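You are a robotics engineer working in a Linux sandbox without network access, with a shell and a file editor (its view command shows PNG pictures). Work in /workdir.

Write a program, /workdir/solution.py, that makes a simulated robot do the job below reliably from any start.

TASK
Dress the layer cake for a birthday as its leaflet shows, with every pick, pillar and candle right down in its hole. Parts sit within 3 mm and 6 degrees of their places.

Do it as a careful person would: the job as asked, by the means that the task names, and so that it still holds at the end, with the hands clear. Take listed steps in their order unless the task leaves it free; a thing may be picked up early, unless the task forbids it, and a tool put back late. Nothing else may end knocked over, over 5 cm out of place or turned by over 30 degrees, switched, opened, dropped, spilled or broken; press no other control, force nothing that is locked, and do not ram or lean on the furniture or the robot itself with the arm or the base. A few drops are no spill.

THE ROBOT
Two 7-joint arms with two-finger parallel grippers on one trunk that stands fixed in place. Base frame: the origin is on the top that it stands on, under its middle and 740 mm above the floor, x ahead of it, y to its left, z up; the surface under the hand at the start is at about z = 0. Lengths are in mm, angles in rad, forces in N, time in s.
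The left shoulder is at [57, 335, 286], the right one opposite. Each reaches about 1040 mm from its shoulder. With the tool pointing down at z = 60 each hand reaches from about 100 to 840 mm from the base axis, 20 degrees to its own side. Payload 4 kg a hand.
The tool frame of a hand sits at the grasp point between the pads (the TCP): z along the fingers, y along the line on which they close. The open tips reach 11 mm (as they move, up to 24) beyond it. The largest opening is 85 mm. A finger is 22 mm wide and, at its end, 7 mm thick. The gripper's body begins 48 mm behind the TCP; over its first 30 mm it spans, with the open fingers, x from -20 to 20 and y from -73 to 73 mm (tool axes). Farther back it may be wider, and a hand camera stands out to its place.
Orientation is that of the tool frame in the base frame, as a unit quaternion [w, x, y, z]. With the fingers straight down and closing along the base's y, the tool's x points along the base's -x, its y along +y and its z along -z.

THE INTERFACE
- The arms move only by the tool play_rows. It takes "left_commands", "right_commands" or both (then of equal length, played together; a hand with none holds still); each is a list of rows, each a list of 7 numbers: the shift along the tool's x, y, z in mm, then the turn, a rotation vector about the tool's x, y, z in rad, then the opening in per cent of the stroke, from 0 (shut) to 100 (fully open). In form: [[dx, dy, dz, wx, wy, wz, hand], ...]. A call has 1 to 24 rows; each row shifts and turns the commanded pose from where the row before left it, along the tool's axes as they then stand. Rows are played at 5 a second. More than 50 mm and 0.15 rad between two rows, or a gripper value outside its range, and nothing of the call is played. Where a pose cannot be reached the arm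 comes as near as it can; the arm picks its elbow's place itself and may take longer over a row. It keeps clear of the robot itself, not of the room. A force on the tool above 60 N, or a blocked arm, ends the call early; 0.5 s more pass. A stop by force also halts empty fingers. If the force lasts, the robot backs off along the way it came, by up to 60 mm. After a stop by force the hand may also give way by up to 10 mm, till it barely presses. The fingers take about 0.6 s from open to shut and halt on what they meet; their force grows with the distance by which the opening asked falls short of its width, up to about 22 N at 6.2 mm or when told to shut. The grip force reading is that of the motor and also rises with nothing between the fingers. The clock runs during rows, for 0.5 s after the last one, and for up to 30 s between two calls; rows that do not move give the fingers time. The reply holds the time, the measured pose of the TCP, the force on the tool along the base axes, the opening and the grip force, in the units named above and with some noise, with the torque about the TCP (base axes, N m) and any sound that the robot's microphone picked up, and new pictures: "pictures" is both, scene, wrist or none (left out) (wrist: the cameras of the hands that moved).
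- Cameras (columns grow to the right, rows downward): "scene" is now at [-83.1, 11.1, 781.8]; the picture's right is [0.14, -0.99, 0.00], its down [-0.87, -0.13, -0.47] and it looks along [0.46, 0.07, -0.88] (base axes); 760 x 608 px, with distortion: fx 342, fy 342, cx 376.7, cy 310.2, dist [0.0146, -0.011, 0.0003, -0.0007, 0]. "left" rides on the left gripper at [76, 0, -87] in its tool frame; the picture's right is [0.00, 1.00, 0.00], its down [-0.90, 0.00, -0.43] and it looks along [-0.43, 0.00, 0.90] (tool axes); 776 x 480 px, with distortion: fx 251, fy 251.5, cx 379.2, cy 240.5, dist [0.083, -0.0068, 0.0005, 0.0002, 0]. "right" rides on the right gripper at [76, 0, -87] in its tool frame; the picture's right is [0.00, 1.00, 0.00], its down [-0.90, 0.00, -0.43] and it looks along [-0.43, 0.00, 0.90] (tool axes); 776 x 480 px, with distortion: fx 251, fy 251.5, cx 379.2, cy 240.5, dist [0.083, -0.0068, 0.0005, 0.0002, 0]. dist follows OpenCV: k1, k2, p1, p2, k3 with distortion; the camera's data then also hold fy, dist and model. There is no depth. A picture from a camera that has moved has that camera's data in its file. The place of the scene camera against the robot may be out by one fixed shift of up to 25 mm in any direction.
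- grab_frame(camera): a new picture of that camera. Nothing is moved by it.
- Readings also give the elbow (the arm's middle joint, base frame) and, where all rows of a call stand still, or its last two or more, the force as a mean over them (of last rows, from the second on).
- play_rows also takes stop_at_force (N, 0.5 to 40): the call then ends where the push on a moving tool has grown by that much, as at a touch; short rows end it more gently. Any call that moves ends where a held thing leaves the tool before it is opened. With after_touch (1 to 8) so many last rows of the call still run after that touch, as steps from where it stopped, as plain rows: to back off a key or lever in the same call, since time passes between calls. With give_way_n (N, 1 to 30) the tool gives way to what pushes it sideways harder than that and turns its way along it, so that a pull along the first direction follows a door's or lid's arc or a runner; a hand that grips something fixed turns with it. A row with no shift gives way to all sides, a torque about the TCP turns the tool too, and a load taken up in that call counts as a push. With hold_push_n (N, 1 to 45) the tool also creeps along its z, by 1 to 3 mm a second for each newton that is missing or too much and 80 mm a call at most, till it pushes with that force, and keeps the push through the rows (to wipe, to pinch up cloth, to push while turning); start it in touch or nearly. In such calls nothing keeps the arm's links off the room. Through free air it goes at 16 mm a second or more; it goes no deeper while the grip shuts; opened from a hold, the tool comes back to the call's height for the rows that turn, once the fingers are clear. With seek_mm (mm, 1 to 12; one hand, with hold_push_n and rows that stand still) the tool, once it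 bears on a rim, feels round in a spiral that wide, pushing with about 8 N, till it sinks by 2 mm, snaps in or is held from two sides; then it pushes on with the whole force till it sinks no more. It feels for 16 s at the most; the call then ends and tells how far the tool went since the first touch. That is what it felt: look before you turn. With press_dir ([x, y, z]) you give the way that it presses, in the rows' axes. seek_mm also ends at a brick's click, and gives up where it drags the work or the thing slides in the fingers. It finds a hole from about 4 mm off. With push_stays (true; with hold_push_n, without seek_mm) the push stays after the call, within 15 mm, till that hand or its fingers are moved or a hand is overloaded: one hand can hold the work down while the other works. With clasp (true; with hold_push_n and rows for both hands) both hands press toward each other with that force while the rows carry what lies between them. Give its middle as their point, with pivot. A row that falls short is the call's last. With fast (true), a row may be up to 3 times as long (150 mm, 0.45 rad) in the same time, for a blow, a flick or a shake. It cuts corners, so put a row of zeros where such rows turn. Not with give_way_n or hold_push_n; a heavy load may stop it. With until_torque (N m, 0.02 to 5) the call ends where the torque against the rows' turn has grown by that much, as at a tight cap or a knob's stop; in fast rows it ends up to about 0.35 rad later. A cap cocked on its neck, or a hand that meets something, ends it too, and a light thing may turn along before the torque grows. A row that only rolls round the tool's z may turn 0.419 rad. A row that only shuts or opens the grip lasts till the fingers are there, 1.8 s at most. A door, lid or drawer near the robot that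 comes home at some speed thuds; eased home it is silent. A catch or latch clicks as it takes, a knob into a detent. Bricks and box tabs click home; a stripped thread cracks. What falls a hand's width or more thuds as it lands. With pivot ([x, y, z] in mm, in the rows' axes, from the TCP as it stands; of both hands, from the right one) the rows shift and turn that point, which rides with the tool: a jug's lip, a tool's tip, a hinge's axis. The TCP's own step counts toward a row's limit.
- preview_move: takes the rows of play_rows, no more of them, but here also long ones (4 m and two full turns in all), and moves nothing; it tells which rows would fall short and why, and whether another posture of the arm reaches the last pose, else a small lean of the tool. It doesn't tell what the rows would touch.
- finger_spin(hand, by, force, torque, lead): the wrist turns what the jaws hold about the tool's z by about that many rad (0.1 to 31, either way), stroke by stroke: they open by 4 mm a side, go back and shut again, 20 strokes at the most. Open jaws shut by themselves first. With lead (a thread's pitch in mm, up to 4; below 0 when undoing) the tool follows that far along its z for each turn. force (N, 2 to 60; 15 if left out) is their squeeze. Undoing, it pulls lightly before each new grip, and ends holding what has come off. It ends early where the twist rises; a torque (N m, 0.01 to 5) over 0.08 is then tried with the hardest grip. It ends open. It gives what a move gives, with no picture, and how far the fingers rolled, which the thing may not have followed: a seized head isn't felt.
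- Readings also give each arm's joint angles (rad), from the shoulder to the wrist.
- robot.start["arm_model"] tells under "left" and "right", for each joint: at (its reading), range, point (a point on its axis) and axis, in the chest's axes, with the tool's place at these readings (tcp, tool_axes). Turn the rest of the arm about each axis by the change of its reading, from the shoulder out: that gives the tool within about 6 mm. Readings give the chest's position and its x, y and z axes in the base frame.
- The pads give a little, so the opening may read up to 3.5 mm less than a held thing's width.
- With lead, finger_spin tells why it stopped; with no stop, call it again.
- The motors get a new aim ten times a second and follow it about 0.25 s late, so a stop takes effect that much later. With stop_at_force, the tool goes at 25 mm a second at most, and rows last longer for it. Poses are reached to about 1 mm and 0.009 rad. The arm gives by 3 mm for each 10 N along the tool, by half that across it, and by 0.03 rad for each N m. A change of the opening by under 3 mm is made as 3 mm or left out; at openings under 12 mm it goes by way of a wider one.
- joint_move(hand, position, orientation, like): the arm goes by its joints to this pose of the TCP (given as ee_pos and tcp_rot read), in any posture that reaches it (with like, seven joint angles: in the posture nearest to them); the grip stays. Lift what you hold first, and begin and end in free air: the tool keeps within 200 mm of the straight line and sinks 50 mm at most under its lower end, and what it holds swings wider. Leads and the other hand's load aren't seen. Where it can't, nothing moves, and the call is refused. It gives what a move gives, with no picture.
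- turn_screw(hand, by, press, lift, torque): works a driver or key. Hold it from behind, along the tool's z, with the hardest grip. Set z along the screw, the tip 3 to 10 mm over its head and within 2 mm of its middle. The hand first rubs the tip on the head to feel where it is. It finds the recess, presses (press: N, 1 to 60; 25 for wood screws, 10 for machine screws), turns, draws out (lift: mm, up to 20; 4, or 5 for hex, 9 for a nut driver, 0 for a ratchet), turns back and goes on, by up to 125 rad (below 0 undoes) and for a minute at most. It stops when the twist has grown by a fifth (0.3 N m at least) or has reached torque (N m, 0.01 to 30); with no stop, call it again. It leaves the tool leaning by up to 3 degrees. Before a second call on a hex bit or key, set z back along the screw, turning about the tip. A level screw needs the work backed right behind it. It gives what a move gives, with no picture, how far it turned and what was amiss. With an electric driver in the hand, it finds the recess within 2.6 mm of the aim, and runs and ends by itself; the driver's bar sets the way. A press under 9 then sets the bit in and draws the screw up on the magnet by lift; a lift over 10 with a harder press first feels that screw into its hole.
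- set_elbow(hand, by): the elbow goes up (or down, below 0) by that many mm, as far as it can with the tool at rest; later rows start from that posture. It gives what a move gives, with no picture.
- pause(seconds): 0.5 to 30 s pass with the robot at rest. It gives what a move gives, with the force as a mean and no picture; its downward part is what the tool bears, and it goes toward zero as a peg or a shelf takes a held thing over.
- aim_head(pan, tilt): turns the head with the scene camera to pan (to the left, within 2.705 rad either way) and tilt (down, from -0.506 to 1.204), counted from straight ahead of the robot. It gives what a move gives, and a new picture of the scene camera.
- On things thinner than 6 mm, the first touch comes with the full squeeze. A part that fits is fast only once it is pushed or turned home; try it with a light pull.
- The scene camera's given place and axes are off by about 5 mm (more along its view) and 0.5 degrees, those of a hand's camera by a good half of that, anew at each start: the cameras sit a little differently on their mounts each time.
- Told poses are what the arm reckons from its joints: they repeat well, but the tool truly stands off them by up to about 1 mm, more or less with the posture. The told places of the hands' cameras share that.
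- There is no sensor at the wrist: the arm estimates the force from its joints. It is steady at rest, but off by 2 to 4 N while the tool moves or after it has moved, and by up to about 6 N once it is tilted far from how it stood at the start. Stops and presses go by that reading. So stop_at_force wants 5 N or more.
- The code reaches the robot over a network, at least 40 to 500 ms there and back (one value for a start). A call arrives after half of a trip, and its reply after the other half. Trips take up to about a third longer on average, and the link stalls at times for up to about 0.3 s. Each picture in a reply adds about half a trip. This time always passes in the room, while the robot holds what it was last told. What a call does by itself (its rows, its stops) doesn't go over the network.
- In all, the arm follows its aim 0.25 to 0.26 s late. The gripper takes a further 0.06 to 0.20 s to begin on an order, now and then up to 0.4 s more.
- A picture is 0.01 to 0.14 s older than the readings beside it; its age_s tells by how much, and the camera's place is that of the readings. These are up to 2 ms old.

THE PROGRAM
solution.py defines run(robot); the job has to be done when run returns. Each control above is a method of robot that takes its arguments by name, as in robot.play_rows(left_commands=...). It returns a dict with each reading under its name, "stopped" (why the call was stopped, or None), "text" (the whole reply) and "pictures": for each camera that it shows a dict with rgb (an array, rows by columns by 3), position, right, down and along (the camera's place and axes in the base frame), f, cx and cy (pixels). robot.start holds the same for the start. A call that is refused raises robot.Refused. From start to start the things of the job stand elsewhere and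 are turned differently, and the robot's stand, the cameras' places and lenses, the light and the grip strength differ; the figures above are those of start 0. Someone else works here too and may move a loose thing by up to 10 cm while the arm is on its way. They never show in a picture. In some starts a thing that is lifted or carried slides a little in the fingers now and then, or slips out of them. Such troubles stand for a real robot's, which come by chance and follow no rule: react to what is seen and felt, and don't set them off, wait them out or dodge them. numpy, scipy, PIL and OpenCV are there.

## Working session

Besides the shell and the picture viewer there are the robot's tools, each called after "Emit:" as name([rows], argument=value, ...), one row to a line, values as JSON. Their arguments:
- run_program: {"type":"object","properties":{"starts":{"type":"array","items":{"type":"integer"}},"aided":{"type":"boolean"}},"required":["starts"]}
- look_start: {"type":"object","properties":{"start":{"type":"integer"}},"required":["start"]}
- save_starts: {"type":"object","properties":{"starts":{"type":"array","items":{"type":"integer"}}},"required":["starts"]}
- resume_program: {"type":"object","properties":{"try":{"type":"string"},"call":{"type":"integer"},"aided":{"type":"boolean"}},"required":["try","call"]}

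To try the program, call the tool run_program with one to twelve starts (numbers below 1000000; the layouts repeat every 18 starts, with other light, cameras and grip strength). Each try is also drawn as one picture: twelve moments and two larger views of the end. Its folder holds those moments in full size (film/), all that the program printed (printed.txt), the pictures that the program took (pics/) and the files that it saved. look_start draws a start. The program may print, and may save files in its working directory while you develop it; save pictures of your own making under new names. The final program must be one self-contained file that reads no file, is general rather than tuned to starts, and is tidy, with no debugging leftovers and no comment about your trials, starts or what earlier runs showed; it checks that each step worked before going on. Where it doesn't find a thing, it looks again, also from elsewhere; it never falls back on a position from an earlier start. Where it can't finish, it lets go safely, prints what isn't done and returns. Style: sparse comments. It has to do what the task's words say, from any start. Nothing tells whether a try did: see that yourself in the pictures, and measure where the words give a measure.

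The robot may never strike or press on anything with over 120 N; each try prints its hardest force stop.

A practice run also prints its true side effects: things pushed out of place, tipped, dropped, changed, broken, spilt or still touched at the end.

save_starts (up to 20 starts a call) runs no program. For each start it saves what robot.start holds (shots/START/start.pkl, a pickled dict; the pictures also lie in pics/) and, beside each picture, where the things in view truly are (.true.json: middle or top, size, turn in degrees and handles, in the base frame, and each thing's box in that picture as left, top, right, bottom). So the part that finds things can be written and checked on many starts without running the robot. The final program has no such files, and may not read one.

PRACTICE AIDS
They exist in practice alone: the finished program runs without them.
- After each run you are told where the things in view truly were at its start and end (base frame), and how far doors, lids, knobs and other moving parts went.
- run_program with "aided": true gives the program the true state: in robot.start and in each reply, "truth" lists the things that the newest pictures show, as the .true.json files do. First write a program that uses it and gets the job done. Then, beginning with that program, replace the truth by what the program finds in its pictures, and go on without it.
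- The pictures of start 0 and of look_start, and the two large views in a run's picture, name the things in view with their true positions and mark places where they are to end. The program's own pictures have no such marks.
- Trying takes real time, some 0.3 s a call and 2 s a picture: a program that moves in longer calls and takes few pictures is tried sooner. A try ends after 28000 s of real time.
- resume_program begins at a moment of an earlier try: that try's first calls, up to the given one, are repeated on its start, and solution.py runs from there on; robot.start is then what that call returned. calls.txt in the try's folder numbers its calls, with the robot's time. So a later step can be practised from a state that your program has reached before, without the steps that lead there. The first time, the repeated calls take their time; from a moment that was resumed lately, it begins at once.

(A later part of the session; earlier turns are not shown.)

```bash
cd /workdir && cat src/f_plan.py
```

```text
# ---------------------------------------------------------------- choosing grips

# How far above its lower end the finger tips hold a part from the top, and its width there.
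TOP_GRIP = {BEE: (33, 16), HOLDER: (21.5, 15), PILLAR: (70, 22), CANDLE: (31, 8),
            HIVE: (5, 32), HEXAGON: (14, 50), PLATE: (40, 12)}
# The stretches of the axis by which a lying part can be taken, and its width there.
STEMS = {BEE: [(4, 26, 4)], HOLDER: [(4, 18, 4), (21, 30, 15)], PILLAR: [(7, 35, 12), (42, 79, 16)],
         CANDLE: [(1, 48, 8)], HIVE: [(2, 22, 32)]}
# How far each part goes into what bears it.
DEPTH = {BEE: 26, PILLAR: 35, PLATE: 9.5, HEXAGON: 4.5, HIVE: 14, HOLDER: 18, CANDLE: 12}
# How much wider than a part the fingers open.
PLAY = 9
CAMERA_IN_HAND = frame(np.array([76.4, 0, -86.7]), (-0.4305, 0, 0.9025), Y)


def has_flats(kind, width):
    """Whether pads that are so far apart lie on faces of a part, and so set its turn about its axis."""
    return kind is HEXAGON or kind is BEE and width > 12


def is_askew(kind, width):
    """Whether the pads bear on the edges of a bee's body."""
    return kind is BEE and width > TOP_GRIP[BEE][1] + 0.3


def squared(kind, grip, width):
    """A part's pose in the hand as flat pads leave it: midway between them, with its axis along them."""
    level = (finger_reach(width) * Z - 6 * Z - grip[:3, 3]) @ grip[:3, 2]
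    held, axis = apply(grip, level * Z[None])[0] * [1, 0, 1], grip[:3, 2] * [1, 0, 1]
    return frame(held, axis, np.cross(Y, axis) if has_flats(kind, width) else grip[:3, 0]) @ shift(-level * Z)


def top_grips(kind, tilts=(0,)):
    """Poses of the tool in the part's frame, and how poor each hold is."""
    level, width = TOP_GRIP[kind]
    count = kind.symmetry if kind in (BEE, HEXAGON) else 24
    roll, tilt = combos(np.arange(count) * 2 * np.pi / count, rad(tilts))
    inset = 4 + 8 * np.abs(np.sin(tilt))
    return (turn("z", roll) @ shift(Z * (level + inset + 3 * np.abs(tilt))[:, None]) @ turn("y", np.pi + tilt)
            @ shift(Z * (inset - finger_reach(width))[:, None])), 5 * np.abs(tilt)


def side_grips(thing, low, high, width):
    """Poses of the tool across a stretch of a part's stem, and how poor each hold is."""
    roll, pitch, level, depth = combos(rad(np.arange(-180, 180, 7.5)), rad(np.arange(-60, 91, 15)),
                                       np.linspace(low - 6, high, 15), [2.5, 3.5, 4.5, 5.5, 6.5, 8, 10, 13])
    poses = (frame(thing.pose[:3, 3], thing.pose[:3, 2], Z + 1e-3 * X) @ turn("z", roll) @ shift(level[:, None] * Z)
             @ turn("y", pitch - np.pi / 2) @ shift((depth - finger_reach(width))[:, None] * Z))
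    along = np.arange(low + 0.5, high) - level[:, None]
    across, behind = along * np.cos(pitch)[:, None], depth[:, None] - along * np.sin(pitch)[:, None]
    contact = ((np.abs(across) < 10) & (behind > 2) & (behind < 35)).sum(1)
    keep = (contact >= 6) & (poses[:, 2, 2] < -0.45)
    poses, contact, depth = poses[keep], contact[keep], depth[keep]
    lowest = height(place_balls(poses, hand_balls(width + PLAY)[:PAD_BALLS]))
    cost = 8 / contact + 2 / depth + 2 * (1 + poses[:, 2, 2]) + np.abs(poses[:, 2, 1]) + np.maximum(2 - lowest, 0) / 2
    keep = np.flatnonzero(lowest > 0.6)
    keep = keep[::len(keep) // 2500 + 1]
    poses, cost = poses[keep], cost[keep]
    wider = [Thing(Kind("", [solid]), thing.pose) for solid in thing.kind.solids if solid.half[0] > width / 2 + 1]
    free = np.minimum(*(room(place_balls(poses, hand_balls(width + extra)), wider, 5.0) for extra in (0, PLAY)))
    poses, cost = poses[free > 1.2], (cost + 1.5 / free.clip(1))[free > 1.2]
    return np.concatenate([poses, poses @ turn("z", np.pi)]), np.tile(cost, 2)


def receiving_grips(kind, grip, width):
    """The top grips that one hand can take while the other holds the part with a grip of some width."""
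    grips, giver = top_grips(kind)[0], place_balls(inv(grip), hand_balls(round(width)))
    for back, extra in ((0, 0), (0, 2 * PLAY), (15, 2 * PLAY)):
        grips = grips[ball_gap(place_balls(grips @ shift(-back * Z), hand_balls(TOP_GRIP[kind][1] + extra)), giver) > 1.5]
    return grips


def lane(poses, width, things):
    """The clearance of the hand on its way down to each of the poses, and in closing there."""
    opened = place_balls(poses, hand_balls(width + PLAY))
    gaps = [room(place_balls(poses, hand_balls(width)[:PAD_BALLS]), things, 15.0), height(opened) + 1]
    return np.min(gaps + [room(opened + [0, 0, up, 0], things, 15.0) for up in (0, 25, 70)], 0)


def rank(arms, thing, poses, costs, width):
    """The arms and grips that have room at a part, about the best first."""
    down = poses[:, 2, 2] < -0.45
    poses, costs = poses[down], costs[down]
    unseen = ramp(apply(inv(poses), thing.centre[None])[:, 0, 0], 0, -10)
    costs = costs + 0.6 * unseen + 0.3 * arms[0].random.random(len(poses))
    costs = costs + 0.5 * np.array([arm.awkwardness(poses) for arm in arms])
    order = np.argsort(costs.min(0))[:(costs.min(0) < 25).sum()]
    waiting = []
    for first in range(0, len(order), 150):
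        batch = order[first:first + 150]
        for i, gap in zip(batch, lane(poses[batch], width, arms[0].obstacles(thing))):
            waiting += [(cost + 6 / gap, i, arm.name) for cost, arm in zip(costs[:, i], arms) if gap > 1 and cost < 25]
        waiting.sort()
        bound = costs[:, batch[-1]].min() + 0.8 if first + 150 < len(order) else np.inf
        while waiting and waiting[0][0] < bound:
            _, i, name = waiting.pop(0)
            yield next(arm for arm in arms if arm.name == name), poses[i]


def pick_plans(arms, thing, seat):
    """Arms, grips and widths for a part, and whether it can then be placed, handed over or only moved."""
    def from_top(tilts):
        poses, costs = top_grips(kind, tilts)
        for arm, pose in rank(arms, thing, thing.pose @ poses, costs, TOP_GRIP[kind][1]):
            fits = len(placings(arm, inv(pose) @ thing.pose, thing, seat))
            yield arm, pose, TOP_GRIP[kind][1], "place" if fits else "move"

    def from_side(low, high, width):
        for arm, pose in itertools.islice(rank(arms, thing, *side_grips(thing, low, high, width), width), 200):
            fits = len(receiving_grips(kind, inv(pose) @ thing.pose, width))
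            yield arm, pose, width, "hand over" if fits else "move"

    kind, makeshifts = thing.kind, []
    for plan in itertools.chain(from_top([0, -15, 15, -30, 30]), *[from_side(*stem) for stem in STEMS.get(kind, ())],
                                from_top([-45, 45, -60, 60])):
        if plan[-1] == "move":
            makeshifts.append(plan)
        else:
            yield plan
    yield from makeshifts


def crampedness(spots, thing, things):
    """How poor some places on the table are for taking a part from."""
    gaps = distance(spots + 10 * Z, things, far=200.0) - thing.kind.radius
    stands = norm(np.abs(spots[:, :2]) - shoulder(1)[:2])
    return ramp(norm(spots), 420, 720) * 3 + 6 * (ramp(spots[:, 0], 240, -200) + ramp(stands, 260, 60) + ramp(gaps, 60, -20))


def pushes(thing, things, table):
    """The shifts, best first, that take a part over the table to where it has more room."""
    bearing, far = combos(rad(np.arange(0, 360, 15)), (30, 55, 80, 110))
    shifts = heading(bearing) * far[:, None]
    gaps = room(place_balls(shift(np.linspace(0, 1, 10)[:, None, None] * shifts) @ thing.pose, thing.kind.balls), things)
    ends = thing.centre * [1, 1, 0] + shifts
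    off_table = np.array([norm(table.points[::3] - end).min() for end in (ends + 30 * heading(bearing))])
    costs = crampedness(ends, thing, things) + far / 60 + (gaps[0].clip(max=1) - gaps.min(0)).clip(0) / 1.5
    return [shifts[i] for i in np.argsort(costs + np.random.default_rng(thing.failures).random(len(costs))) if off_table[i] < 15]


def push_plans(arms, thing, table):
    """Arms and ways on which shut fingers come down behind a part, push it and leave."""
    things, hand = arms[0].obstacles(thing), hand_balls(0)
    bearing, lean, roll = combos(rad(np.arange(0, 360, 20)), rad([5, 20, 35, 48, 60]), rad(np.arange(0, 360, 30)))
    tools = turn("z", bearing) @ turn("y", np.pi + lean) @ turn("z", roll)
    pads = place_balls(tools, hand[:PAD_BALLS])
    low = pads[..., 2:3] < height(pads)[:, None, None] + 7
    foot = (pads[..., :3] * low).sum(1) / low.sum(1)
    spot = apply(thing.pose, SPOTTING[thing.kind][2] * Z[None])[0]
    tools = shift((spot - foot) * [1, 1, 0] + (2.5 - height(pads))[:, None] * Z) @ tools
    tools = tools[height(place_balls(tools, hand[PAD_BALLS:])) > 4]
    costs = np.array([arm.awkwardness(tools) for arm in arms])
    tools, costs = tools[costs.min(0) < 25], costs[:, costs.min(0) < 25]
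    for push in pushes(thing, things, table)[:40]:
        backs = np.arange(10, 80, 4.0)
        clear = room(place_balls(shift(-backs[:, None, None] * unit(push)) @ tools, hand[::2]), [thing], 6.0) > 4
        back = backs[clear.argmax(0)]
        start = shift(-back[:, None] * unit(push)) @ tools
        ways = shift(np.array([35 * Z, 0 * Z, push + 4 * unit(push), push + 35 * Z]))[:, None] @ start
        ways = np.concatenate([ways[:1] @ shift(-70 * Z), ways, ways[-1:] @ shift(-70 * Z)])
        gaps = room(place_balls(ways[:3], hand), [thing], 15.0).min(0) - 1
        for pose in [*ways, *(ways[1:] + ways[:-1]) / 2]:
            gaps[gaps > 1.5] = np.minimum(gaps[gaps > 1.5], room(place_balls(pose[gaps > 1.5], hand), things, 15.0))
        raking = (-tools[:, :3, 2] @ unit(push)).clip(0)
        totals = 0.5 * costs + back / 20 + 4 * raking ** 2 + 6 / gaps.clip(0.1) + 50 * ((gaps <= 1.5) | ~clear.any(0))
        for a, i in zip(*np.unravel_index(np.argsort(totals, None)[:min(8, (totals < 25).sum())], totals.shape)):
            yield arms[a], ways[:, i]


def placings(arm, grip, thing, seat):
    """The poses, best first, in which an arm that has this grip can hold a part on its seat."""
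    count = thing.kind.symmetry or 24
    poses = seat @ turn("z", np.arange(count) * 2 * np.pi / count) @ inv(grip)
    things = arm.obstacles(thing)
    gaps = lane(poses, TOP_GRIP[thing.kind][1], things)
    mouth = seat[:3, 3] + DEPTH[thing.kind] * Z
    eyes = (poses @ CAMERA_IN_HAND)[:, None, :3, 3]
    hidden = distance(mouth + unit(eyes - mouth) * np.arange(15, 100, 8.0)[:, None], things).min(1) < 6
    costs = arm.awkwardness(poses) + 8 / gaps.clip(0.1) + 2 * hidden
    return poses[np.argsort(costs)[:(costs < 30).sum()]]


def meetings(giver, taker, grips, cake):
    """Poses of both hands at which the taker can get the part from the giver, best first."""
    count = 8000
    parts = twist(np.c_[giver.random.uniform((200, -220, 170), (480, 220, 330), (count, 3)),
                        Rotation.random(count, giver.random).as_rotvec()])
    gives, takes = parts @ inv(giver.grip), parts @ grips[giver.random.integers(len(grips), size=count)]
    keep = ((gives[:, 2, 2] < 0.1) & (takes[:, 2, 2] < 0.1) & ((takes[:, 1, 2] - gives[:, 1, 2]) * giver.side > 0.8)
            & (distance(parts[:, :3, 3], giver.obstacles(), far=80.0) > 70))
    parts, gives, takes = parts[keep], gives[keep], takes[keep]
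    cost = (giver.awkwardness(gives) + taker.awkwardness(takes) + parts[:, 2, 3] / 200
            + ramp(norm(parts[:, :2, 3] - cake.pose[:2, 3]), 160, 110))
    return [(gives[i], takes[i]) for i in np.argsort(cost)[:60]]
```

```bash
cd /workdir && cat src/g_survey.py
```

```text
# ---------------------------------------------------------------- knowing the table

COUNTS = {PLATE: 1, BIG_RACK: 1, SMALL_RACK: 1, HEXAGON: 3, HIVE: 1, BEE: 6, PILLAR: 3, HOLDER: 3, CANDLE: 3}
RACK_SEATS = {PILLAR: (BIG_RACK, grid((-52, 52), (-55, 0, 55), 7)),
              CANDLE: (SMALL_RACK, grid((-24, 24), (-50, 0, 50), 6))}
SURFACES = {CAKE: CAKE_TOP, PLATE: PLATE_TOP, BIG_RACK: 42, SMALL_RACK: 28}
SURE = 0.65
# A sign of a thing: its colour at some place and, once that is judged, the merit of its best pose.
Lead = collections.namedtuple("Lead", "kind place strength merit pose level")


class Survey:
    def __init__(self, robot):
        self.robot = robot
        self.things = [Thing(TRUNK, np.eye(4)), Thing(HEAD, np.eye(4))]
        self.arms = [Arm(robot, name, self.things) for name in ("left", "right")]
        self.arms[0].other, self.arms[1].other = self.arms[::-1]
        self.cameras = {name: Camera(name) for name in ("scene", "left", "right")}
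        self.views = [View(camera, robot.start["pictures"][name], self.arms) for name, camera in self.cameras.items()]
        self.cake = self.leaflet = self.table = self.last_seen = None
        self.refuted = []

    def all(self, kind):
        return [thing for thing in self.things if thing.kind is kind]

    def around(self, *but):
        """The things that may hide others."""
        return [thing for thing in self.things if thing.kind is not HEAD and thing not in but]

    def add(self, kind, pose):
        self.things.append(Thing(kind, pose))
        return self.things[-1]

    def snap(self, *arms):
        reply = arms[0].call("play_rows", pictures="wrist", **{arm.name + "_commands": [arm.stay()] for arm in arms})
        views = [View(self.cameras[arm.name], reply["pictures"][arm.name], self.arms) for arm in arms]
        record(self, views, reply)  #dev
        return views

    def overview(self):
        reply = self.robot.grab_frame(camera="scene")
        view = View(self.cameras["scene"], reply["pictures"]["scene"], self.arms)
        record(self, [view], reply)  #dev
        return view

    def clear_sight(self):
        """Gets the hands out of the scene camera's sight of the cake."""
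        ends = [(-80, 0, 780), self.cake.centre + 250 * Z]
        for arm in self.arms:
            arm.make_way(np.vstack([balls_along(self.cake.centre, end, 110, 12) for end in ends]))

    def aim_camera(self, points, far, slant, arms=None, apart=(), but=(), roll=None):
        """Brings a free hand's camera to aim at the first point and show as many as may be of the others.

        It looks from about slant degrees off the vertical, and from elsewhere than the views in apart."""
        busy = [arm.bulk(arm.q) for arm in self.arms if arm.held]
        target = points[0]
        lean, bearing, reach = combos(rad(np.arange(4, 75, 13)), rad(np.arange(0, 360, 30)), far * np.array([1, 1.2, 1.45]))
        back = heading(bearing) * np.sin(lean)[:, None] + Z * np.cos(lean)[:, None]
        eyes = target + back * reach[:, None]
        rays = unit(eyes[:, None] - points)[:, :, None] * np.geomspace(4, 200, 18)[:, None]
        probes = points[:, None] + rays
        seen = (distance(probes, self.around(*but), far=3.0) > 1).all(-1)
        for balls in busy:
            seen &= ball_gap(np.insert(probes, 3, 0, -1), balls) > 0
        cost = 1.5 * np.abs(lean - rad(slant)) + 3 * (reach / far - 1) + 3 * ~seen[:, 0]
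        if busy:
            # White spikes show best against the cake.
            cost += 3 * (distance(points[:, None] - rays, [t for t in self.things if t.placed]).min(-1) > 0).mean(-1)
        for view in apart:
            cost += 4 * np.maximum((1.0 if busy else 0.6) - norm(back - unit(view.eye - target)), 0)
        rolls = rad(np.arange(0, 360, 30))
        cameras = frame(eyes[:, None], -back[:, None], heading(rolls)) @ turn("x", -0.36)
        x, y, z = np.moveaxis(apply(inv(cameras), points), -1, 0)
        cost = cost[:, None] + 5 - 5 * ((np.abs(x) < 1.1 * z) & (np.abs(y + 0.35 * z) < 0.45 * z) & seen[:, None]).mean(-1)
        if roll is not None:
            cost = cost + 2 * np.abs(wrap(rolls - roll))
        order = np.argsort(cost.ravel())[:1500]
        poses, cost = (cameras @ inv(CAMERA_IN_HAND)).reshape(-1, 4, 4)[order], cost.ravel()[order]
        options = []
        for arm in arms or [arm for arm in self.arms if not arm.held]:
            hand = arm.hand(poses)[:, ::3]
            free = (height(hand) > TRAVEL_HEIGHT - 10) & (room(hand, arm.obstacles()) > 20)
            for balls in busy:
                free[free] = ball_gap(hand[free], np.vstack([balls[::2] + [0, 0, up, 0] for up in (-50, 0, 50, 100)])) > 30
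            totals = cost[free] + 0.6 * arm.awkwardness(poses[free])
            options += [(total, arm, pose) for total, pose in zip(totals, poses[free]) if total < 25]
        for _, arm, pose in sorted(options, key=lambda option: option[0])[:50]:
            if arm.try_travel(pose[None], bool(busy)):
                return arm
        raise NoWay("there is no place to look from")

    def look(self, points, far=200, slant=20, **options):
        return self.snap(self.aim_camera(points, far, slant, **options))[0]

    def find_cake(self, view):
        """The cake's pose as one view from above tells it, the height included."""
        things = [thing for thing in self.around() if thing.kind in (TRUNK, LEAFLET)]
        poses = upright(*combos(np.arange(100, 650, 10.0), np.arange(-450, 450, 10.0), 0, 0))
        pose = poses[Evidence([view], things).vote(CAKE.dots[:2], poses).argmax()]
        doubt = np.array([20, 20, 20, 0.002, 0.002, 0.3])
        pose = fit(CAKE_SHAPE, pose, [view], things, doubt, spans=(12, 8, 6, 4, 3))[0]
        fits = [fit(CAKE, pose @ turn("z", yaw), [view], things, doubt / 4) for yaw in rad(np.arange(0, 120, 5.0))]
        return max(fits, key=lambda found: found[1] + len(rings_in(view, found[0], [])) / 9 * (found[1] > 0.45))[0]

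    def find_leaflet(self, views):
        things = self.around(self.leaflet)
        yaw, ahead, aside = combos(rad(np.arange(-84, 85, 4.0)), np.arange(120, 420, 10.0), np.arange(-300, 301, 12.0))
        poses = shift(self.cake.pose[:3, 3]) @ turn("z", yaw) @ shift(stack(ahead, aside, 0))
        pose = poses[Evidence(views, things).vote(LEAFLET.dots, poses, 3).argmax()]
        return fit(LEAFLET, pose, views, things, standing(20), exact=0, spans=(16, 12, 8, 6, 4, 3))[0]

    def find_table(self, views):
        """The work place: the table's grey top from its near, right corner to the wall and the next place."""
        fixed = [self.things[0], self.leaflet]
        reach = Floor(0, lambda cells: (distance(cells + 12 * Z, fixed) > -6) & (norm(cells) < 850))
        grey = Evidence(views, self.around()).share("table", 0, reach) > 0.6
        patches, _ = ndimage.label(ndimage.binary_opening(grey, iterations=4))
        wide = (patches > 0) & (np.bincount(patches.ravel())[patches] > 4000)
        corner = np.percentile(reach.points[wide[reach.inside]], 0.5, axis=0)
        note("  table", corner, corner - self.cake.pose[:3, 3])  #dev
        self.add(NEXT_PLACE, shift(corner))
        return Floor(0, lambda cells: reach.inside & ((cells > corner + 12) & (cells < corner + WORK_PLACE))[..., :2].all(-1))

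    def calibrate_hand(self, arm):
        views = []
        for far, slant, roll in ((220, 5, 0), (160, 30, 45), (170, 30, 90), (160, 17, 135), (170, 30, 180)):
            top = apply(self.cake.pose, np.vstack([CAKE_TOP * Z, BEE_HOLES]))
            views.append(self.look(top, far, slant, arms=[arm], apart=views, roll=rad(90 + roll * arm.side)))
            if len(views) == 1:
                steps = np.arange(-30, 31, 2.0)
                poses = self.cake.pose @ upright(*combos(steps, steps, 0, rad([0, 60])))
                self.cake.pose = poses[Evidence(views, []).vote(CAKE.dots, poses).argmax()]
        doubt = np.r_[loose(4, 0.007), 20, 20, 0.3, 0.002, 0.002, 0.2]
        cake = calibrate(self.cameras[arm.name], views, self.cake.pose, [], doubt)
        self.cake.pose = upright(cake[0, 3], cake[1, 3], 0, yaw_of(cake))
        self.cameras[arm.name].doubt = 1.0
        self.views += views

    def get_bearings(self):
        """Finds the cake, the leaflet and the table, and calibrates all cameras on the cake's holes."""
        def shift_camera(by):
            scene.camera.mount = shift(by @ scene.told[:3, :3]) @ scene.camera.mount

        scene = self.overview()
        self.things[2:], self.views = [], [scene]
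        first = self.find_cake(scene)
        shift_camera(-first[2, 3] * Z)
        first[2, 3] = 0
        self.cake = self.add(CAKE, first)
        self.cake.placed = True
        self.leaflet = self.add(LEAFLET, self.find_leaflet([scene]) @ shift(-15 * X))
        for arm in self.arms:
            self.calibrate_hand(arm)
        shift_camera(self.cake.pose[:3, 3] - first[:3, 3])
        calibrate(scene.camera, [scene], self.cake.pose, [], np.r_[loose(25, 0.006), loose(0.01, 1e-4)])
        scene.camera.doubt = 4.0
        self.clear_sight()
        self.views.append(self.overview())
        if self.track_cake(self.views[-1]):
            raise Trouble("the cake was moved while it was measured")
        self.leaflet.pose = self.find_leaflet(self.views)
        self.table = self.find_table(self.views)

    def track_cake(self, view):
        """Follows the cake, with all that is on it, if a view shows that it was moved; tells whether so."""
        def judge(pose):
            self.cake.move_to(pose)
            pose, match, count = fit(CAKE, pose, [view], self.around(self.cake), standing(5))
            return pose, match * count / (count + 30)

        old = self.cake.pose
        best = stayed = judge(old)
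        if stayed[1] < 0.42:
            steps = np.arange(-120, 121, 5.0)
            poses = shift(grid(steps, steps, 0)) @ old
            pose = poses[Evidence([view], self.things[:1]).vote(CAKE.dots[:2], poses).argmax()]
            pose = fit(CAKE_SHAPE, pose, [view], self.things[:1], standing(10), spans=(8, 6, 4, 3))[0]
            best = max((judge(pose @ turn("z", yaw)) for yaw in rad(np.arange(-60, 60, 5.0))), key=lambda pair: pair[1])
        pose, match = best if best[1] > stayed[1] + 0.12 else stayed
        change = untwist(inv(old) @ pose)
        moved = match > 0.33 and norm(change[:3]) > 8
        note("  cake %.2f %.2f" % (stayed[1], best[1]), change[:3], np.degrees(change[5]).round(1), "MOVED" * int(moved))  #dev
        self.cake.move_to(pose if moved else old)
        return moved

    def best_views(self, point, views, most=3):
        things = [thing for thing in self.around() if norm(thing.centre - point) > 12]
        near = point + np.vstack([np.eye(3), -np.eye(3)]) * 6
        sharp = np.array([view.shows(near, things).mean() * view.scale(point) for view in views])
        return [views[i] for i in np.argsort(-sharp)[:most] if sharp[i] > 0]

    def missing(self):
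        return [kind for kind, count in COUNTS.items() if len(self.all(kind)) < count]

    def seated(self, kind):
        """The parts that may stand in their rack."""
        rack_kind, seats = RACK_SEATS[kind]
        for seat in [seat for stand in self.all(rack_kind) for seat in apply(stand.pose, seats)]:
            things = [thing for thing in self.around() if norm(thing.pose[:3, 3] - seat) > 10]
            views = self.best_views(seat + kind.centre, self.views)
            if views and len(things) == len(self.around()):
                pose, match, count = fit(kind, shift(seat), views, things, standing(3, 0.01))
                vote = np.mean([agreement(kind, pose, view, things)[0] for view in views])
                yield Lead(kind, seat + kind.centre + 20 * Z, vote, (match + vote) / 2 * count / (count + 15), pose, None)

    def resting(self, kind, support, fresh):
        """The things that may rest on a support, or else on the table; those in the fresh views are judged."""
        floor, things = self.table, self.rivals(kind)
        if support:
            floor = Floor(support.pose[2, 3] + SURFACES[support.kind], lambda cells: distance(cells - Z, [support]) < 0)
        evidence = Evidence(self.views, [thing for thing in things if thing.centre[2] > floor.level or not support])
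        colour, radius, spot, _, rests = SPOTTING[kind]
        level = floor.level + (spot if rests[0][0] == 0 else min(radius, 9))
        found = []
        for place, strength in evidence.spots(colour, radius, level, floor)[:2 * COUNTS[kind] + 5]:
            sharp = evidence.sharpness(place + ring(0, radius / 2, 6)).mean(1)
            merit, pose = 0, None
            if sharp[-fresh:].max() > min(0.75, 9 / radius) and distance(place, found) > 1:
                merit, pose = identify(kind, place, floor.level, evidence, things)
                if merit > 0 and norm(floor.points[:, :2] - Thing(kind, pose).centre[:2]).min() > 4:
                    merit = 0
                found += [Thing(kind, pose)] * int(merit > 0.55)
            yield Lead(kind, place, strength * (0.3 if sharp.max() > 1 else 1), merit, pose, floor.level)

    def rivals(self, kind):
        """The things whose room a new one can't have; a holder gives way, as it may be a pillar's end."""
        return [thing for thing in self.around() if kind is not PILLAR or thing.kind is not HOLDER]

    def clashes(self, thing):
        others = [other for other in self.rivals(thing.kind) if other is not thing]
        inside = distance(apply(thing.pose, thing.kind.balls[:, :3]), [t for t in others if t.kind not in SURFACES]) < -1
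        return distance(thing.centre, others) < 2 or inside.mean() > 0.25

    def find(self, anywhere, fresh):
        """Adds the unknown things that the last, fresh views show; returns the leads that want a closer look."""
        open_leads = []
        for tier in ((PLATE, BIG_RACK), (SMALL_RACK, HEXAGON, HIVE), (BEE,), (PILLAR,), (HOLDER, CANDLE)):
            leads = []
            for kind in [kind for kind in tier if kind in self.missing()]:
                supports = [thing for thing in self.things if anywhere and kind in STEMS and thing.kind in SURFACES]
                leads += [lead for support in [None] + supports for lead in self.resting(kind, support, fresh)]
                leads += self.seated(kind) if kind in RACK_SEATS else []
            for lead in sorted(leads, key=lambda lead: -lead.merit):
                thing = Thing(lead.kind, lead.pose)
                doubts = sum(lead.kind is kind and norm(lead.place - place) < 25 for kind, place in self.refuted)
                if lead.merit > 0.2: note("  cand", lead.kind.name, round(lead.merit, 2), thing.centre.round(), lead.pose[2, 2].round(2))  #dev
                if lead.merit > 0.36 + 0.15 * doubts and lead.kind in self.missing() and not self.clashes(thing):
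                    thing.level, thing.merit = lead.level, lead.merit
                    thing.views = self.best_views(thing.centre, self.views)
                    self.things.append(thing)
            open_leads += leads
            self.things[:] = [t for t in self.things if t.kind is not HOLDER or t.placed or not self.clashes(t)]
        return [lead for lead in open_leads
                if lead.kind in self.missing() and lead.strength > 0 and distance(lead.place, self.around()) > 0]

    def explore(self, leads, tried):
        """Looks at the most promising place: one with a lead, or one that no view shows well."""
        points = self.table.points[::7] + 8 * Z
        points = points[distance(points, self.around()) > 5]
        weight = 1e-4 + np.exp(-(Evidence(self.views, self.around()).sharpness(points).max(0) / 0.45) ** 2)
        if self.last_seen is not None:
            weight *= 0.05 + 2 / (1 + (norm(points[:, :2] - self.last_seen[:2]) / 130) ** 3)
        points = np.vstack([points] + [lead.place for lead in leads])
        weight = np.append(weight, [600 * (lead.strength + lead.merit) ** 2 for lead in leads])
        known = np.array([thing.centre for thing in self.things if thing.kind in COUNTS or thing is self.cake])
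        weight /= (1 + (norm(points[:, None] - known).min(1) / 220) ** 4) * (1 + (norm(points) / 620) ** 8)
        for place in tried:
            weight *= 0.15 + 0.85 * ramp(norm(points - place), 20, 80)
        points = points[self.arms[0].random.choice(len(points), 300, p=weight / weight.sum())]
        apart = norm(points[:, None] - points)
        best = ((apart < 130).sum(1) + (apart < 10).sum(1)).argmax()
        tried.append(points[best])
        earlier = [view for view in self.views[-6:] if view.scale(points[best]) > 0.9]
        note("  explore", points[best].round(), [kind.name for kind in self.missing()])  #dev
        return self.look(np.vstack([points[best], points[apart[best] < 200][:40]]), 200, 10, apart=earlier)

    def search(self, kinds, looks, anywhere):
        """Looks round till all things of some kinds are known; tells whether they are."""
        tried, fresh = [], len(self.views)
        while True:
            leads = self.find(anywhere, fresh)
            if not set(kinds) & set(self.missing()) or len(tried) >= looks:
                return not set(kinds) & set(self.missing())
            with contextlib.suppress(NoWay):
                view = self.explore(leads, tried)
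                scene = self.overview()
                if self.track_cake(scene):
                    self.views = []
                self.review(view)
                self.views += [scene, view] if len(tried) % 4 == 0 or not self.views else [view]
            fresh = 1

    def forget(self, thing, place):
        """Gives up a thing that may now be near some place, and the pictures that show where it was."""
        self.things.remove(thing)
        self.last_seen, self.views = place, []

    def lose(self, thing):
        note("  lost", thing.kind.name, thing.centre)  #dev
        self.refuted.append((thing.kind, thing.centre))
        self.forget(thing, thing.centre)

    def review(self, view, *but):
        """Forgets the loose things that a view shows to be gone."""
        for thing in self.around(*but):
            if thing.kind in COUNTS and not thing.placed and view.scale(thing.centre) > 0.7:
                vote, shown = agreement(thing.kind, thing.pose, view, self.around(thing))
                if shown > 0.7 and vote < -0.8 + 0.6 * (thing.kind is HOLDER):
                    self.lose(thing)
                elif shown > 0.5 and thing.merit < SURE and not self.reconsider(thing, view):
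                    self.things.remove(thing)

    def reconsider(self, thing, view):
        """Tries all the ways in which a part may lie, with one more view; tells whether it is there."""
        if thing.level is None or thing.kind not in STEMS:
            return True
        things = self.around(thing)
        views = [view] + thing.views[:3] * int(agreement(thing.kind, thing.pose, view, things)[0] > -0.3)
        spot = apply(thing.pose, SPOTTING[thing.kind][2] * Z[None])[0]
        merit, pose = identify(thing.kind, spot, thing.level, Evidence(views, things), things, [thing.pose])
        note("  anew", thing.kind.name, thing.centre.round(), "%.2f -> %.2f" % (thing.merit, merit), change(thing.pose, pose, thing.kind) if merit else "")  #dev
        if merit > 0.28:
            thing.pose, thing.merit, thing.views = pose, merit, self.best_views(spot, views)
        return merit > 0.28

    def refit(self, thing, views, doubt=4.0):
        """Fits a thing to fresh views; tells whether they bear it out."""
        kind, things = thing.kind, self.around(thing)
        doubt = standing(doubt, 0.004 if thing.placed else 0.3)
        pose, match, count = fit(kind, thing.pose, views, things, doubt)
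        vote, shown = max((agreement(kind, pose, view, things) for view in views), key=lambda pair: pair[1])
        note("  refit", kind.name, "match %.2f n %d vote %.2f shown %.2f" % (match, count, vote, shown), change(thing.pose, pose, kind))  #dev
        if count < 20:
            return vote > -0.3
        thing.merit = (match + vote) / 2
        if match < 0.3 or thing.merit < 0.2 and not thing.placed:
            return False
        unmoved = norm(Thing(kind, pose).centre - thing.centre) < 5
        thing.views = views + thing.views[:2] if unmoved and not thing.placed else views
        thing.move_to(fit(kind, pose, thing.views, things, doubt, spans=(2, 1.2, 0.8))[0])
        return True

    def fit_grip(self, arm, views):
        """How a part sits in the hand, also after it has slid there, and how well the views bear that out."""
        kind, things = arm.held.kind, self.around(arm.held)
        grip = squared(kind, arm.grip, arm.width)
        pads = frame((finger_reach(arm.width) - 6) * Z, grip[:3, 2], np.cross(Y, grip[:3, 2]))
        carriers = [view.tools[arm.name] @ pads for view in views]
        doubt = np.array([2, 0.5, 2, 0.03, 0.08, 0.005 if has_flats(kind, arm.width) else 0.1])
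        rolls = (0, -0.12, 0.12, -0.24, 0.24, -0.36, 0.36) if is_askew(kind, arm.width) else (0,)
        across, along, pitch, roll = combos((0, -5, 5), (0, -5, 5, -10), (0, -0.25, 0.25), rolls)
        oddness = (across != 0) * 1 + (along != 0) + (pitch != 0) + (roll != 0)
        slides = shift(stack(across, 0, along)) @ turn("y", pitch) @ turn("x", roll)
        found = (0, grip, 0)
        for i in np.argsort(oddness)[:36]:
            if found[0] > 0.68 - 0.05 * oddness[i]:
                break
            pose, match, count = fit(SQUEEZED_HEXAGON if kind is HEXAGON else kind, slides[i] @ inv(pads) @ grip,
                                     views, things, doubt, carriers, len(views))
            if not i: first = match  #dev
            found = max(found, (match * count / (count + 5) - 0.03 * oddness[i], pads @ pose, count), key=lambda one: one[0])
        note("  grip", kind.name, "match %.2f (%.2f) n %d" % (found[0], first, found[2]), change(grip, found[1], kind), "w %.1f" % arm.width)  #dev
        return found[1], found[0]
```

```bash
cd /workdir && cat src/h_job.py; cat xlog.py
```

```text
# ---------------------------------------------------------------- the job

def seats(kind, mouths, yaw=0.0):
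    return upright(*(mouths - DEPTH[kind] * Z).T, np.arctan2(mouths[:, 1], mouths[:, 0]) + yaw)


# The leaflet's steps: the kind of part, what bears it, and its poses on that.
STEPS = [(BEE, CAKE, seats(BEE, BEE_HOLES, np.pi / 2)),
         (PILLAR, CAKE, seats(PILLAR, PILLAR_HOLES + 0.6 * Z)),
         (PLATE, CAKE, seats(PLATE, grid(0, 0, CAKE_TOP + 51.6), np.pi / 3)),
         (HEXAGON, PLATE, seats(HEXAGON, CELLS + 4.5 * Z)),
         (HIVE, PLATE, seats(HIVE, grid(0, 0, 73))),
         (HOLDER, HEXAGON, seats(HOLDER, grid(0, 0, HEX_TOP))),
         (CANDLE, HOLDER, seats(CANDLE, grid(0, 0, 33)))]
# The openings by which the fingers close on a soft cake.
GENTLY = (52, 48.5, 45)
# Where to try, around the measured place, for a hole that was missed.
PROBES = np.vstack([np.zeros((2, 3)), ring(0, 1.2, 4)])
HOVER = 25


def misplacement(kind, pose, seat):
    """How far a part is off its seat, where 1 is the most that may pass."""
    middle = shift(kind.centre)
    error = untwist(inv(seat @ middle) @ pose @ middle)
    note("  off", error[:3], np.degrees(error[3:]))  #dev
    lean = 0.055 if kind in (PLATE, HEXAGON) else 0.17
    return max(norm(error[:2]) / 3, abs(error[2]) / 2.8, norm(error[3:5]) / lean, bool(kind.symmetry) * abs(error[5]) / 0.09)


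class Job(Survey):
    seat_in_doubt = False

    def confirm(self, thing, view):
        """Measures a loose part and its neighbours anew."""
        there = self.refit(thing, [view])
        if thing.merit < SURE - 0.1 and thing.level is not None and thing.kind in STEMS:
            there = self.reconsider(thing, view)
        if not there:
            for stand in self.all(BIG_RACK) + self.all(SMALL_RACK):
                if distance(thing.pose[:3, 3], [stand]) < -3:
                    self.things.remove(stand)
            self.lose(thing)
            raise Trouble(f"the {thing.kind.name} is not where it was")
        known = len(self.things)
        self.review(view, thing)
        if len(self.things) < known:
            self.views.append(view)
            self.find(False, 1)
        for other in self.around(thing):
            if other.kind in COUNTS and not other.placed and distance(thing.centre, [other]) < 50:
                self.refit(other, [view], 2.0)

    def inspect(self, thing):
        """Looks at a part till it has been seen well from two sides."""
        for _ in range(2):
            close = [view for view in thing.views if view.scale(thing.centre) > 0.9]
            ways = np.array([unit(view.eye - thing.centre) for view in close]).reshape(-1, 3)
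            if close and (thing.kind not in STEMS or thing.merit > SURE - 0.1 and (ways @ ways.T).min() < 0.92):
                return
            near = np.vstack([thing.centre, apply(thing.pose, thing.kind.balls[::5, :3])])
            self.confirm(thing, self.look(near, 170, 25, apart=close, but=[thing]))

    def pick(self, thing, seat):
        """Takes a part up; returns the arm that has it."""
        with contextlib.suppress(NoWay):
            self.inspect(thing)
        for arm, goal, width, use in pick_plans(self.arms, thing, seat):
            arm.opening = width + PLAY
            if arm.try_travel(np.array([arm.above(goal, 75), goal])):
                break
        else:
            self.push_free(thing)
            raise Trouble(f"the {thing.kind.name} can't be gripped where it is")
        planned = inv(goal) @ thing.pose
        note("  plan", arm.name, use, "w", width, "gap %.1f" % lane(goal, width, arm.obstacles(thing)), goal[:3, 2], planned[:3, 3], planned[:3, 2])  #dev
        for level in (75, 35):
            arm.move(shift(level * Z) @ goal, 20, stop_at_force=10)
            self.confirm(thing, self.snap(arm)[0])
            goal = follow(goal, planned, thing)
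            if lane(goal, width, arm.obstacles(thing)) < 0.3 or norm(untwist(inv(arm.pose) @ goal)[3:]) > 0.25:
                raise NoWay(f"the {thing.kind.name} lies otherwise than it seemed")
        arm.move(shift(12 * Z) @ goal, 5, stop_at_force=7)
        aim = arm.settle(goal, 12, 0.7)
        arm.follow(line(arm.aim, aim, 2.5), stop_at_force=6)
        for opening in GENTLY if thing.kind is HEXAGON else [0]:
            arm.set_opening(opening)
        note("  closed", arm.width, untwist(inv(goal) @ arm.pose)[:3], arm.force, truth(thing))  #dev
        if not max(width - 5, 2) < arm.width < width + 4 and thing.kind is not HEXAGON:
            arm.set_opening(width + PLAY)
            raise Trouble(f"the fingers missed the {thing.kind.name}")
        arm.hold(thing, use)
        arm.follow(line(aim, shift(45 * Z) @ aim, 8))
        arm.rise()
        self.check_hold(arm)
        return arm

    def push_free(self, thing):
        """Pushes a part out of a corner of the table with shut fingers."""
        for arm, way in push_plans(self.arms, thing, self.table) if thing.centre[2] < 40 else ():
            arm.opening = 0
            if arm.try_travel(np.array([arm.above(way[0]), *way])):
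                break
        else:
            raise NoWay(f"the {thing.kind.name} can't be got at")
        note("  push", arm.name, way[2][:3, 2], way[3][:3, 3] - way[2][:3, 3])  #dev
        arm.move(way[0], 20, stop_at_force=10)
        self.confirm(thing, self.snap(arm)[0])
        if room(arm.hand(way[2]), [thing]) < 1:
            raise NoWay(f"the {thing.kind.name} lies otherwise than it seemed")
        try:
            arm.follow(polyline([arm.pose, way[1], shift(15 * Z) @ way[2]], 8), stop_at_force=8)
            aim = arm.settle(way[2], 15, 0.8)
            arm.follow(line(arm.aim, aim, 2.5), stop_at_force=6)
            self.forget(thing, thing.centre + way[3][:3, 3] - way[2][:3, 3])
            arm.follow(line(aim, aim @ inv(way[2]) @ way[3], 4), stop_at_force=6)
        finally:
            lifted = shift((way[1][2, 3] - arm.pose[2, 3]) * Z) @ arm.pose
            arm.follow(polyline([arm.pose, lifted, lifted @ shift(-70 * Z)], 15))

    def check_hold(self, arm):
        thing = arm.held
        gone = arm.width < 2
        if thing.kind is HEXAGON:
            views = self.snap(arm)
            gone = (agreement(HEXAGON, thing.pose, views[0], self.around(thing))[0] < 0
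                    and self.fit_grip(arm, views)[1] < 0.45)
        if gone:
            note("  GONE", truth(thing))  #dev
            arm.held = None
            self.forget(thing, thing.centre)
            raise Trouble(f"the {thing.kind.name} has left the fingers")

    def measure_grip(self, arm, views):
        grip, match = self.fit_grip(arm, views)
        if match < 0.3 + 0.1 * (arm.held.kind is HEXAGON):
            raise Trouble(f"the {arm.held.kind.name} can't be made out in the hand")
        arm.grip, arm.held.pose = grip, arm.pose @ grip

    def hand_over(self, giver):
        thing, taker = giver.held, giver.other
        width = TOP_GRIP[thing.kind][1]

        def grips():
            free = receiving_grips(thing.kind, giver.grip, giver.width)
            if not len(free):
                raise NoWay(f"the other hand can't get at the {thing.kind.name}")
            return free

        def ways(give, take):
            return np.array([give, give @ shift(-70 * Z)]), np.array([take @ shift(-60 * Z), take])

        taker.opening = width + 2 * PLAY
        for give, take in meetings(giver, taker, grips(), self.cake):
            out, into = ways(give, take)
            if taker.posture_for(into) is not None and giver.try_travel(out):
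                break
        else:
            raise NoWay("the hands find no place to meet")
        taker.travel(into, True)
        for standoff in (30, 0):
            self.check_hold(giver)
            self.measure_grip(giver, self.snap(taker, giver))
            options = thing.pose @ grips()
            take = options[norm(untwist(inv(take) @ options)[:, 3:]).argmin()]
            taker.move(take @ shift(-standoff * Z), 6, stop_at_force=8)
        taker.settle(take, 0, 0.7)
        taker.set_opening(0)
        note("  taken", taker.width, taker.force, giver.force, truth(thing))  #dev
        if taker.width < width - 6:
            taker.set_opening(width + 2 * PLAY)
            raise Trouble(f"the {taker.name} hand missed the {thing.kind.name}")
        giver.held = None
        giver.set_opening(giver.width + 14)
        taker.hold(thing, "place")
        giver.move(giver.pose @ shift(-70 * Z), 15)
        self.check_hold(taker)
        return taker

    def align(self, view, base):
        """Shifts a view so that it shows a thing where that is known to be."""
        seen = fit(base.kind, base.pose, [view], self.around(base), loose(1.5, 0.001), spans=(3, 2, 1.2, 0.8))[0]
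        view.told = shift(base.pose[:3, 3] - seen[:3, 3]) @ view.told
        note("  side off", base.pose[:3, 3] - seen[:3, 3])  #dev

    def both_views(self, arm, base):
        """Pictures from both hands, made to agree on the thing that is to bear a part."""
        own, side = self.snap(arm, arm.other)
        if not self.refit(base, [own], 1.0):
            raise Trouble(f"the {base.kind.name} is not where it was")
        self.align(side, base)
        return [own, side]

    def sight(self, arm, base, seat):
        """Measures the held part and its seat; returns the hand's pose with the part on that."""
        self.measure_grip(arm, self.both_views(arm, base))
        return nearest(arm.held, base.pose @ seat) @ inv(arm.grip)

    def line_up(self, arm, base, seat, goal):
        thing = arm.held
        for _ in range(3):
            arm.move(shift((DEPTH[thing.kind] + HOVER) * Z) @ goal, 8)
            last, goal = goal, self.sight(arm, base, seat)
            if lane(goal, TOP_GRIP[thing.kind][1], arm.obstacles()) < 0:
                raise Trouble(f"the {thing.kind.name} has slid in the fingers")
            step = untwist(inv(last) @ goal)
            if norm(step[:3]) < 2 and norm(step[3:]) < 0.04:
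                break
        return goal

    def insert(self, arm, base, seat):
        thing = arm.held
        kind, depth = thing.kind, DEPTH[thing.kind]
        goals = placings(arm, arm.grip, thing, base.pose @ seat)
        if not any(arm.try_travel(np.array([arm.above(goal, depth + 60), goal])) for goal in goals):
            raise NoWay(f"the {kind.name} can't be brought to its place")
        self.check_hold(arm)
        own = self.snap(arm)[0]
        if not self.refit(base, [own]):
            raise Trouble(f"the {base.kind.name} is not where it was")
        goal = nearest(thing, base.pose @ seat) @ inv(arm.grip)
        arm.move(shift((depth + HOVER) * Z) @ goal, 5, stop_at_force=8)
        mouth = (base.pose @ seat)[:3, 3] + depth * Z
        self.aim_camera(mouth + np.array([14, 5, 22, 32, 42])[:, None] * Z, 160, 56, apart=[own], but=[thing])
        self.seat_in_doubt = True
        for probe in PROBES:
            goal = self.line_up(arm, base, seat, goal)
            arm.move(shift(probe + (depth + 5) * Z) @ goal, 5)
            aim = arm.settle(shift(probe) @ goal, depth + 5, 0.35)
            note("  tip", truth(thing))  #dev
            if arm.lower(aim, depth) < 2.1:
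                return self.release(arm)
            arm.follow(line(arm.aim, shift((depth + 12) * Z) @ aim, 6))
            if is_askew(kind, arm.width):
                arm.use = "move"
                break
        raise Trouble(f"the {kind.name} does not go into its place")

    def release(self, arm):
        thing, arm.held = arm.held, None
        thing.views, thing.level = [], None
        arm.set_opening(max(arm.width, TOP_GRIP[thing.kind][1]) + PLAY)
        arm.follow(line(arm.aim, shift(45 * Z) @ arm.aim, 9))

    def check_seat(self, kind, base, seat, views):
        """Notes what the views show on a seat; tells whether that is its part, right down."""
        goal = base.pose @ seat
        supposed = [thing for thing in self.all(kind) if not thing.placed and norm(thing.pose[:3, 3] - goal[:3, 3]) < 30]
        for thing in supposed:
            self.forget(thing, thing.centre)
        merit, pose = 0, goal
        for up in np.arange(0, DEPTH[kind] + 3, 4.5):
            if merit < 0.55:
                found, match, count = fit(kind, shift(up * Z) @ goal, views, self.around(), loose(2, 0.08), exact=2)
                merit, pose = max((merit, pose), (match * count / (count + 8) - 0.05 * (up > 0), found), key=lambda one: one[0])
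        note("  seated %.2f n %d" % (merit, count), truth(Thing(kind, pose)))  #dev
        if merit < 0.33:
            return False
        thing = self.add(kind, pose)
        thing.failures = sum(other.failures for other in supposed)
        if misplacement(kind, pose, goal) < 0.95 + 0.05 * thing.failures:
            thing.pose, thing.placed = upright(*pose[:2, 3], goal[2, 3], yaw_of(pose)), True
            base.riders.append(thing)
            self.seat_in_doubt = False
        return thing.placed

    def check_seat_again(self, kind, base, seat):
        self.seat_in_doubt = False
        near = apply(base.pose @ seat, np.vstack([kind.centre + DEPTH[kind] / 2 * Z, kind.balls[::5, :3]]))
        loose_parts = [thing for thing in self.all(kind) if not thing.placed]
        views = [self.look(near, 170, 30, but=loose_parts)]
        self.refit(base, views)
        views.append(self.look(near, 170, 50, apart=views, but=loose_parts))
        self.align(views[1], base)
        return self.check_seat(kind, base, seat, views)

    def put_down(self, arm):
        """Lays the held part on a free place of the table."""
        thing = arm.held
        spots = self.table.points[::23]
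        costs = norm(spots - self.cake.pose[:3, 3]) / 150 + crampedness(spots, thing, arm.obstacles())
        lying = shift(-thing.centre) @ thing.pose
        if arm.pose[2, 2] > -0.45:
            lying = turn("y", np.pi) @ arm.grip
        parts = shift(spots[np.argsort(costs)[:30]])[:, None] @ turn("z", rad(np.arange(0, 360, 30))) @ lying
        poses = parts.reshape(-1, 4, 4) @ inv(arm.grip)
        poses = shift((0.5 - height(arm.hand(poses[0]))) * Z) @ poses
        poses = poses[room(arm.hand(poses), arm.obstacles()) > 15]
        for goal in poses[np.argsort(arm.awkwardness(poses))[:30]]:
            if arm.try_travel(np.array([arm.above(goal), goal])):
                arm.move(shift(15 * Z) @ goal, 5, stop_at_force=8)
                arm.play(line(arm.aim, goal, 1.5), stop_at_force=5)
                self.forget(thing, thing.centre)
                self.release(arm)
                return arm.rise()
        raise NoWay(f"there is no free place for the {thing.kind.name}")

    def recover(self):
        """Brings both hands into free air and out of the scene camera's sight of the cake."""
        for arm in self.arms:
            if arm.other.held and norm(arm.other.held.centre - arm.pose[:3, 3]) < 55:
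                arm.move(arm.pose @ shift(-70 * Z), 15)
        for arm in self.arms:
            arm.rise()
            if arm.held:
                self.check_hold(arm)
        if self.cake:
            self.clear_sight()

    def choose(self, kind):
        """The part to take next: one that has got onto the cake, or else the one with the most room."""
        if kind in self.missing():
            self.search([kind, RACK_SEATS.get(kind, [kind])[0]], 16, True)
        parts = [thing for thing in self.all(kind) if not thing.placed]
        if not parts:
            self.refuted.clear()
            raise Trouble(f"no {kind.name} is to be seen")
        thing = max(parts, key=lambda part: (distance(part.centre, self.around(part)) - 100 * part.failures
                                             + 600 * (part.centre[2] > CAKE_TOP - 10)))
        note("==", kind.name, truth(thing))  #dev
        thing.failures += 1
        return thing

    def mount(self, kind, base, seat):
        self.views = [self.overview()]
        self.track_cake(self.views[0])
        arm = next((arm for arm in self.arms if arm.held), None)
        if not arm and self.seat_in_doubt and self.check_seat_again(kind, base, seat):
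            return
        arm = arm or self.pick(self.choose(kind), base.pose @ seat)
        arm.tries += 1
        if arm.use == "move" or arm.tries > 2:
            self.put_down(arm)
            raise Trouble(f"the {kind.name} has to be gripped anew")
        if arm.use == "hand over":
            arm = self.hand_over(arm)
        self.insert(arm, base, seat)
        if not self.check_seat(kind, base, seat, self.both_views(arm, base)):
            raise Trouble(f"the {kind.name} does not sit in its place")

    def insist(self, action, tries):
        """Tries a step till it works, and leaves the hands in free air."""
        for _ in range(tries):
            try:
                for arm in self.arms:
                    arm.rise()
                return action()
            except (Trouble, ValueError, IndexError) as trouble:
                last = trouble
                note("!! ", trouble if isinstance(trouble, Trouble) else traceback.format_exc())  #dev
            for _ in range(3):
                with contextlib.suppress(Trouble):
                    self.recover()
                    break
        raise Trouble(last)

    def finish(self):
        """Leaves both hands empty and clear of the cake."""
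        for arm in self.arms:
            if arm.held:
                self.put_down(arm)
        self.recover()


def follow(goal, planned, thing):
    """The grip that keeps its place on a part whose pose has been measured anew."""
    part = thing.pose if thing.kind.symmetry else frame(thing.pose[:3, 3], thing.pose[:3, 2], (goal @ planned)[:3, 0])
    moved = part @ inv(planned)
    return shift(Z * max(goal[2, 3] - moved[2, 3], 0) * (goal[2, 3] < 32)) @ moved


def nearest(thing, seat):
    """The seat, turned by the part's symmetry to where the part stands now."""
    angle = yaw_of(inv(seat) @ thing.pose)
    return seat @ turn("z", angle - (wrap(angle, 2 * np.pi / thing.kind.symmetry) if thing.kind.symmetry else 0))


def run(robot):
    job = Job(robot)
    watch(job)  #dev
    done = 0
    try:
        job.insist(job.get_bearings, 4)
        job.insist(lambda: job.search(COUNTS, 14, False), 3)
        surveyed(job)  #dev
        for kind, bearer, poses in STEPS:
            for base in job.all(bearer):
                for seat in poses:
                    job.insist(lambda: job.mount(kind, base, seat), 16)
            done += 1
    except Trouble as trouble:
        print(f"Not done: {', '.join(step[0].name for step in STEPS[done:])} ({trouble}).")
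    with contextlib.suppress(Trouble):
        job.insist(job.finish, 3)
import pickle,time,traceback,os
np.set_printoptions(precision=1,suppress=True,linewidth=200)
DEV=dict(job=None,truth=[],t=0,log=None,n=0,calls=0,quiet=False)
def note(*a):
    s=' '.join(str(x) for x in a)
    if DEV['log']: DEV['log'].write('%4d %3d %3d %s\n'%(DEV['t'],DEV['calls'],DEV['n'],s)); DEV['log'].flush()
    elif not DEV['quiet']: print(s)
def kname(kind): return next(k for k,v in globals().items() if v is kind)
def record(S,views,reply):
    if not DEV['log']: return
    for w in views:
        d={k:v for k,v in vars(w).items() if k not in('rgb','colours','camera','raw')}
        d.update(camera=w.camera.name,jpg=cv2.imencode('.jpg',w.raw[...,::-1],[cv2.IMWRITE_JPEG_QUALITY,97,cv2.IMWRITE_JPEG_SAMPLING_FACTOR,cv2.IMWRITE_JPEG_SAMPLING_FACTOR_444])[1])
        st=dict(view=d,cams={k:dict(vars(c)) for k,c in S.cameras.items()},things=[(kname(t.kind),t.pose.copy(),t.placed) for t in S.things],
                arms=[dict(pose=a.pose,q=a.q,width=a.width,grip=a.grip,held=S.things.index(a.held) if a.held in S.things else None) for a in S.arms],truth=reply.get('truth'),t=DEV['t'])
        with open('views.pkl','ab') as f: pickle.dump(st,f)
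        DEV['n']+=1
def change(a,b,kind):
    return 'd %s %s'%(apply(b,kind.centre[None])[0]-apply(a,kind.centre[None])[0],np.degrees(a[:3,:3]@untwist(inv(a)@b)[3:]))
def truth(th):
    c=th.centre; s='at %s yaw %.0f tilt %.0f'%(c,np.degrees(yaw_of(th.pose)),np.degrees(np.arccos(th.pose[2,2].clip(-1,1))))
    tr=[t for t in DEV['truth'] or [] if t['name'].split()[-1]==th.kind.name.split()[-1] and t['name']!='layer cake']
    if tr:
        t=min(tr,key=lambda t:norm(c-t['centre']))
        if norm(c-t['centre'])<40: s+=' TRUE %s yaw %s tilt %s'%(np.array(t['centre'])-c,t['yaw'],t['tilt'])
    return s
class Spy:
    def __init__(s,r): s.r=r; s.Refused=r.Refused; s.start=r.start
    def __getattr__(s,k):
        def f(**a):
            try: o=getattr(s.r,k)(**a)
            except s.Refused as e: note('REFUSED',k,e); raise
            DEV['calls']+=1; DEV['t']=o.get('time',DEV['t'])
            if o.get('truth'): DEV['truth']=o['truth']
            if o.get('stopped'):
                note('STOP',k,o['stopped'][:90])
                if 'blocked' in o['stopped'] or 'force' in o['stopped'] and 'asked' not in o['stopped']:
                    note('   at',{x:o[x] for x in o if x.endswith(('ee_pos','angles','ft_force'))},{x:a[x] for x in a if x in('position','like')})
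                    DEV['job'].overview()
            for l in o.get('text','').splitlines():
                if l.lower().startswith(('sound','heard','microphone')) or 'thud' in l: note('SOUND',l[:150])
            return o
        return f
def watch(job):
    DEV.update(job=job,log=open('log.txt','w'))
    job.robot=Spy(job.robot)
    for a in job.arms: a.robot=job.robot
    record(job,job.views,job.robot.start)
def surveyed(job):
    note('SURVEYED missing',[k.name for k in job.missing()],'cpu',round(time.process_time()))
    for c in job.cameras.values(): note(c.name,untwist(c.mount)*[1,1,1,1e3,1e3,1e3])
    if os.path.exists('/workdir/ONLY_SURVEY'): raise Trouble('survey only')
    _insist=job.insist
    def insist(action,tries):
        try: return _insist(action,tries)
        except Trouble as e:
            note('GAVE UP',e)
            if sum(t.placed for t in job.things)>7 or any(t.placed for t in job.all(PILLAR)) or all(t.placed for t in job.all(BEE)) and len(job.all(BEE))==6: raise
            DEV['gaveup']=DEV.get('gaveup',0)+1
            if DEV['gaveup']>2: raise
    if DEV['truth']: job.insist=insist
```

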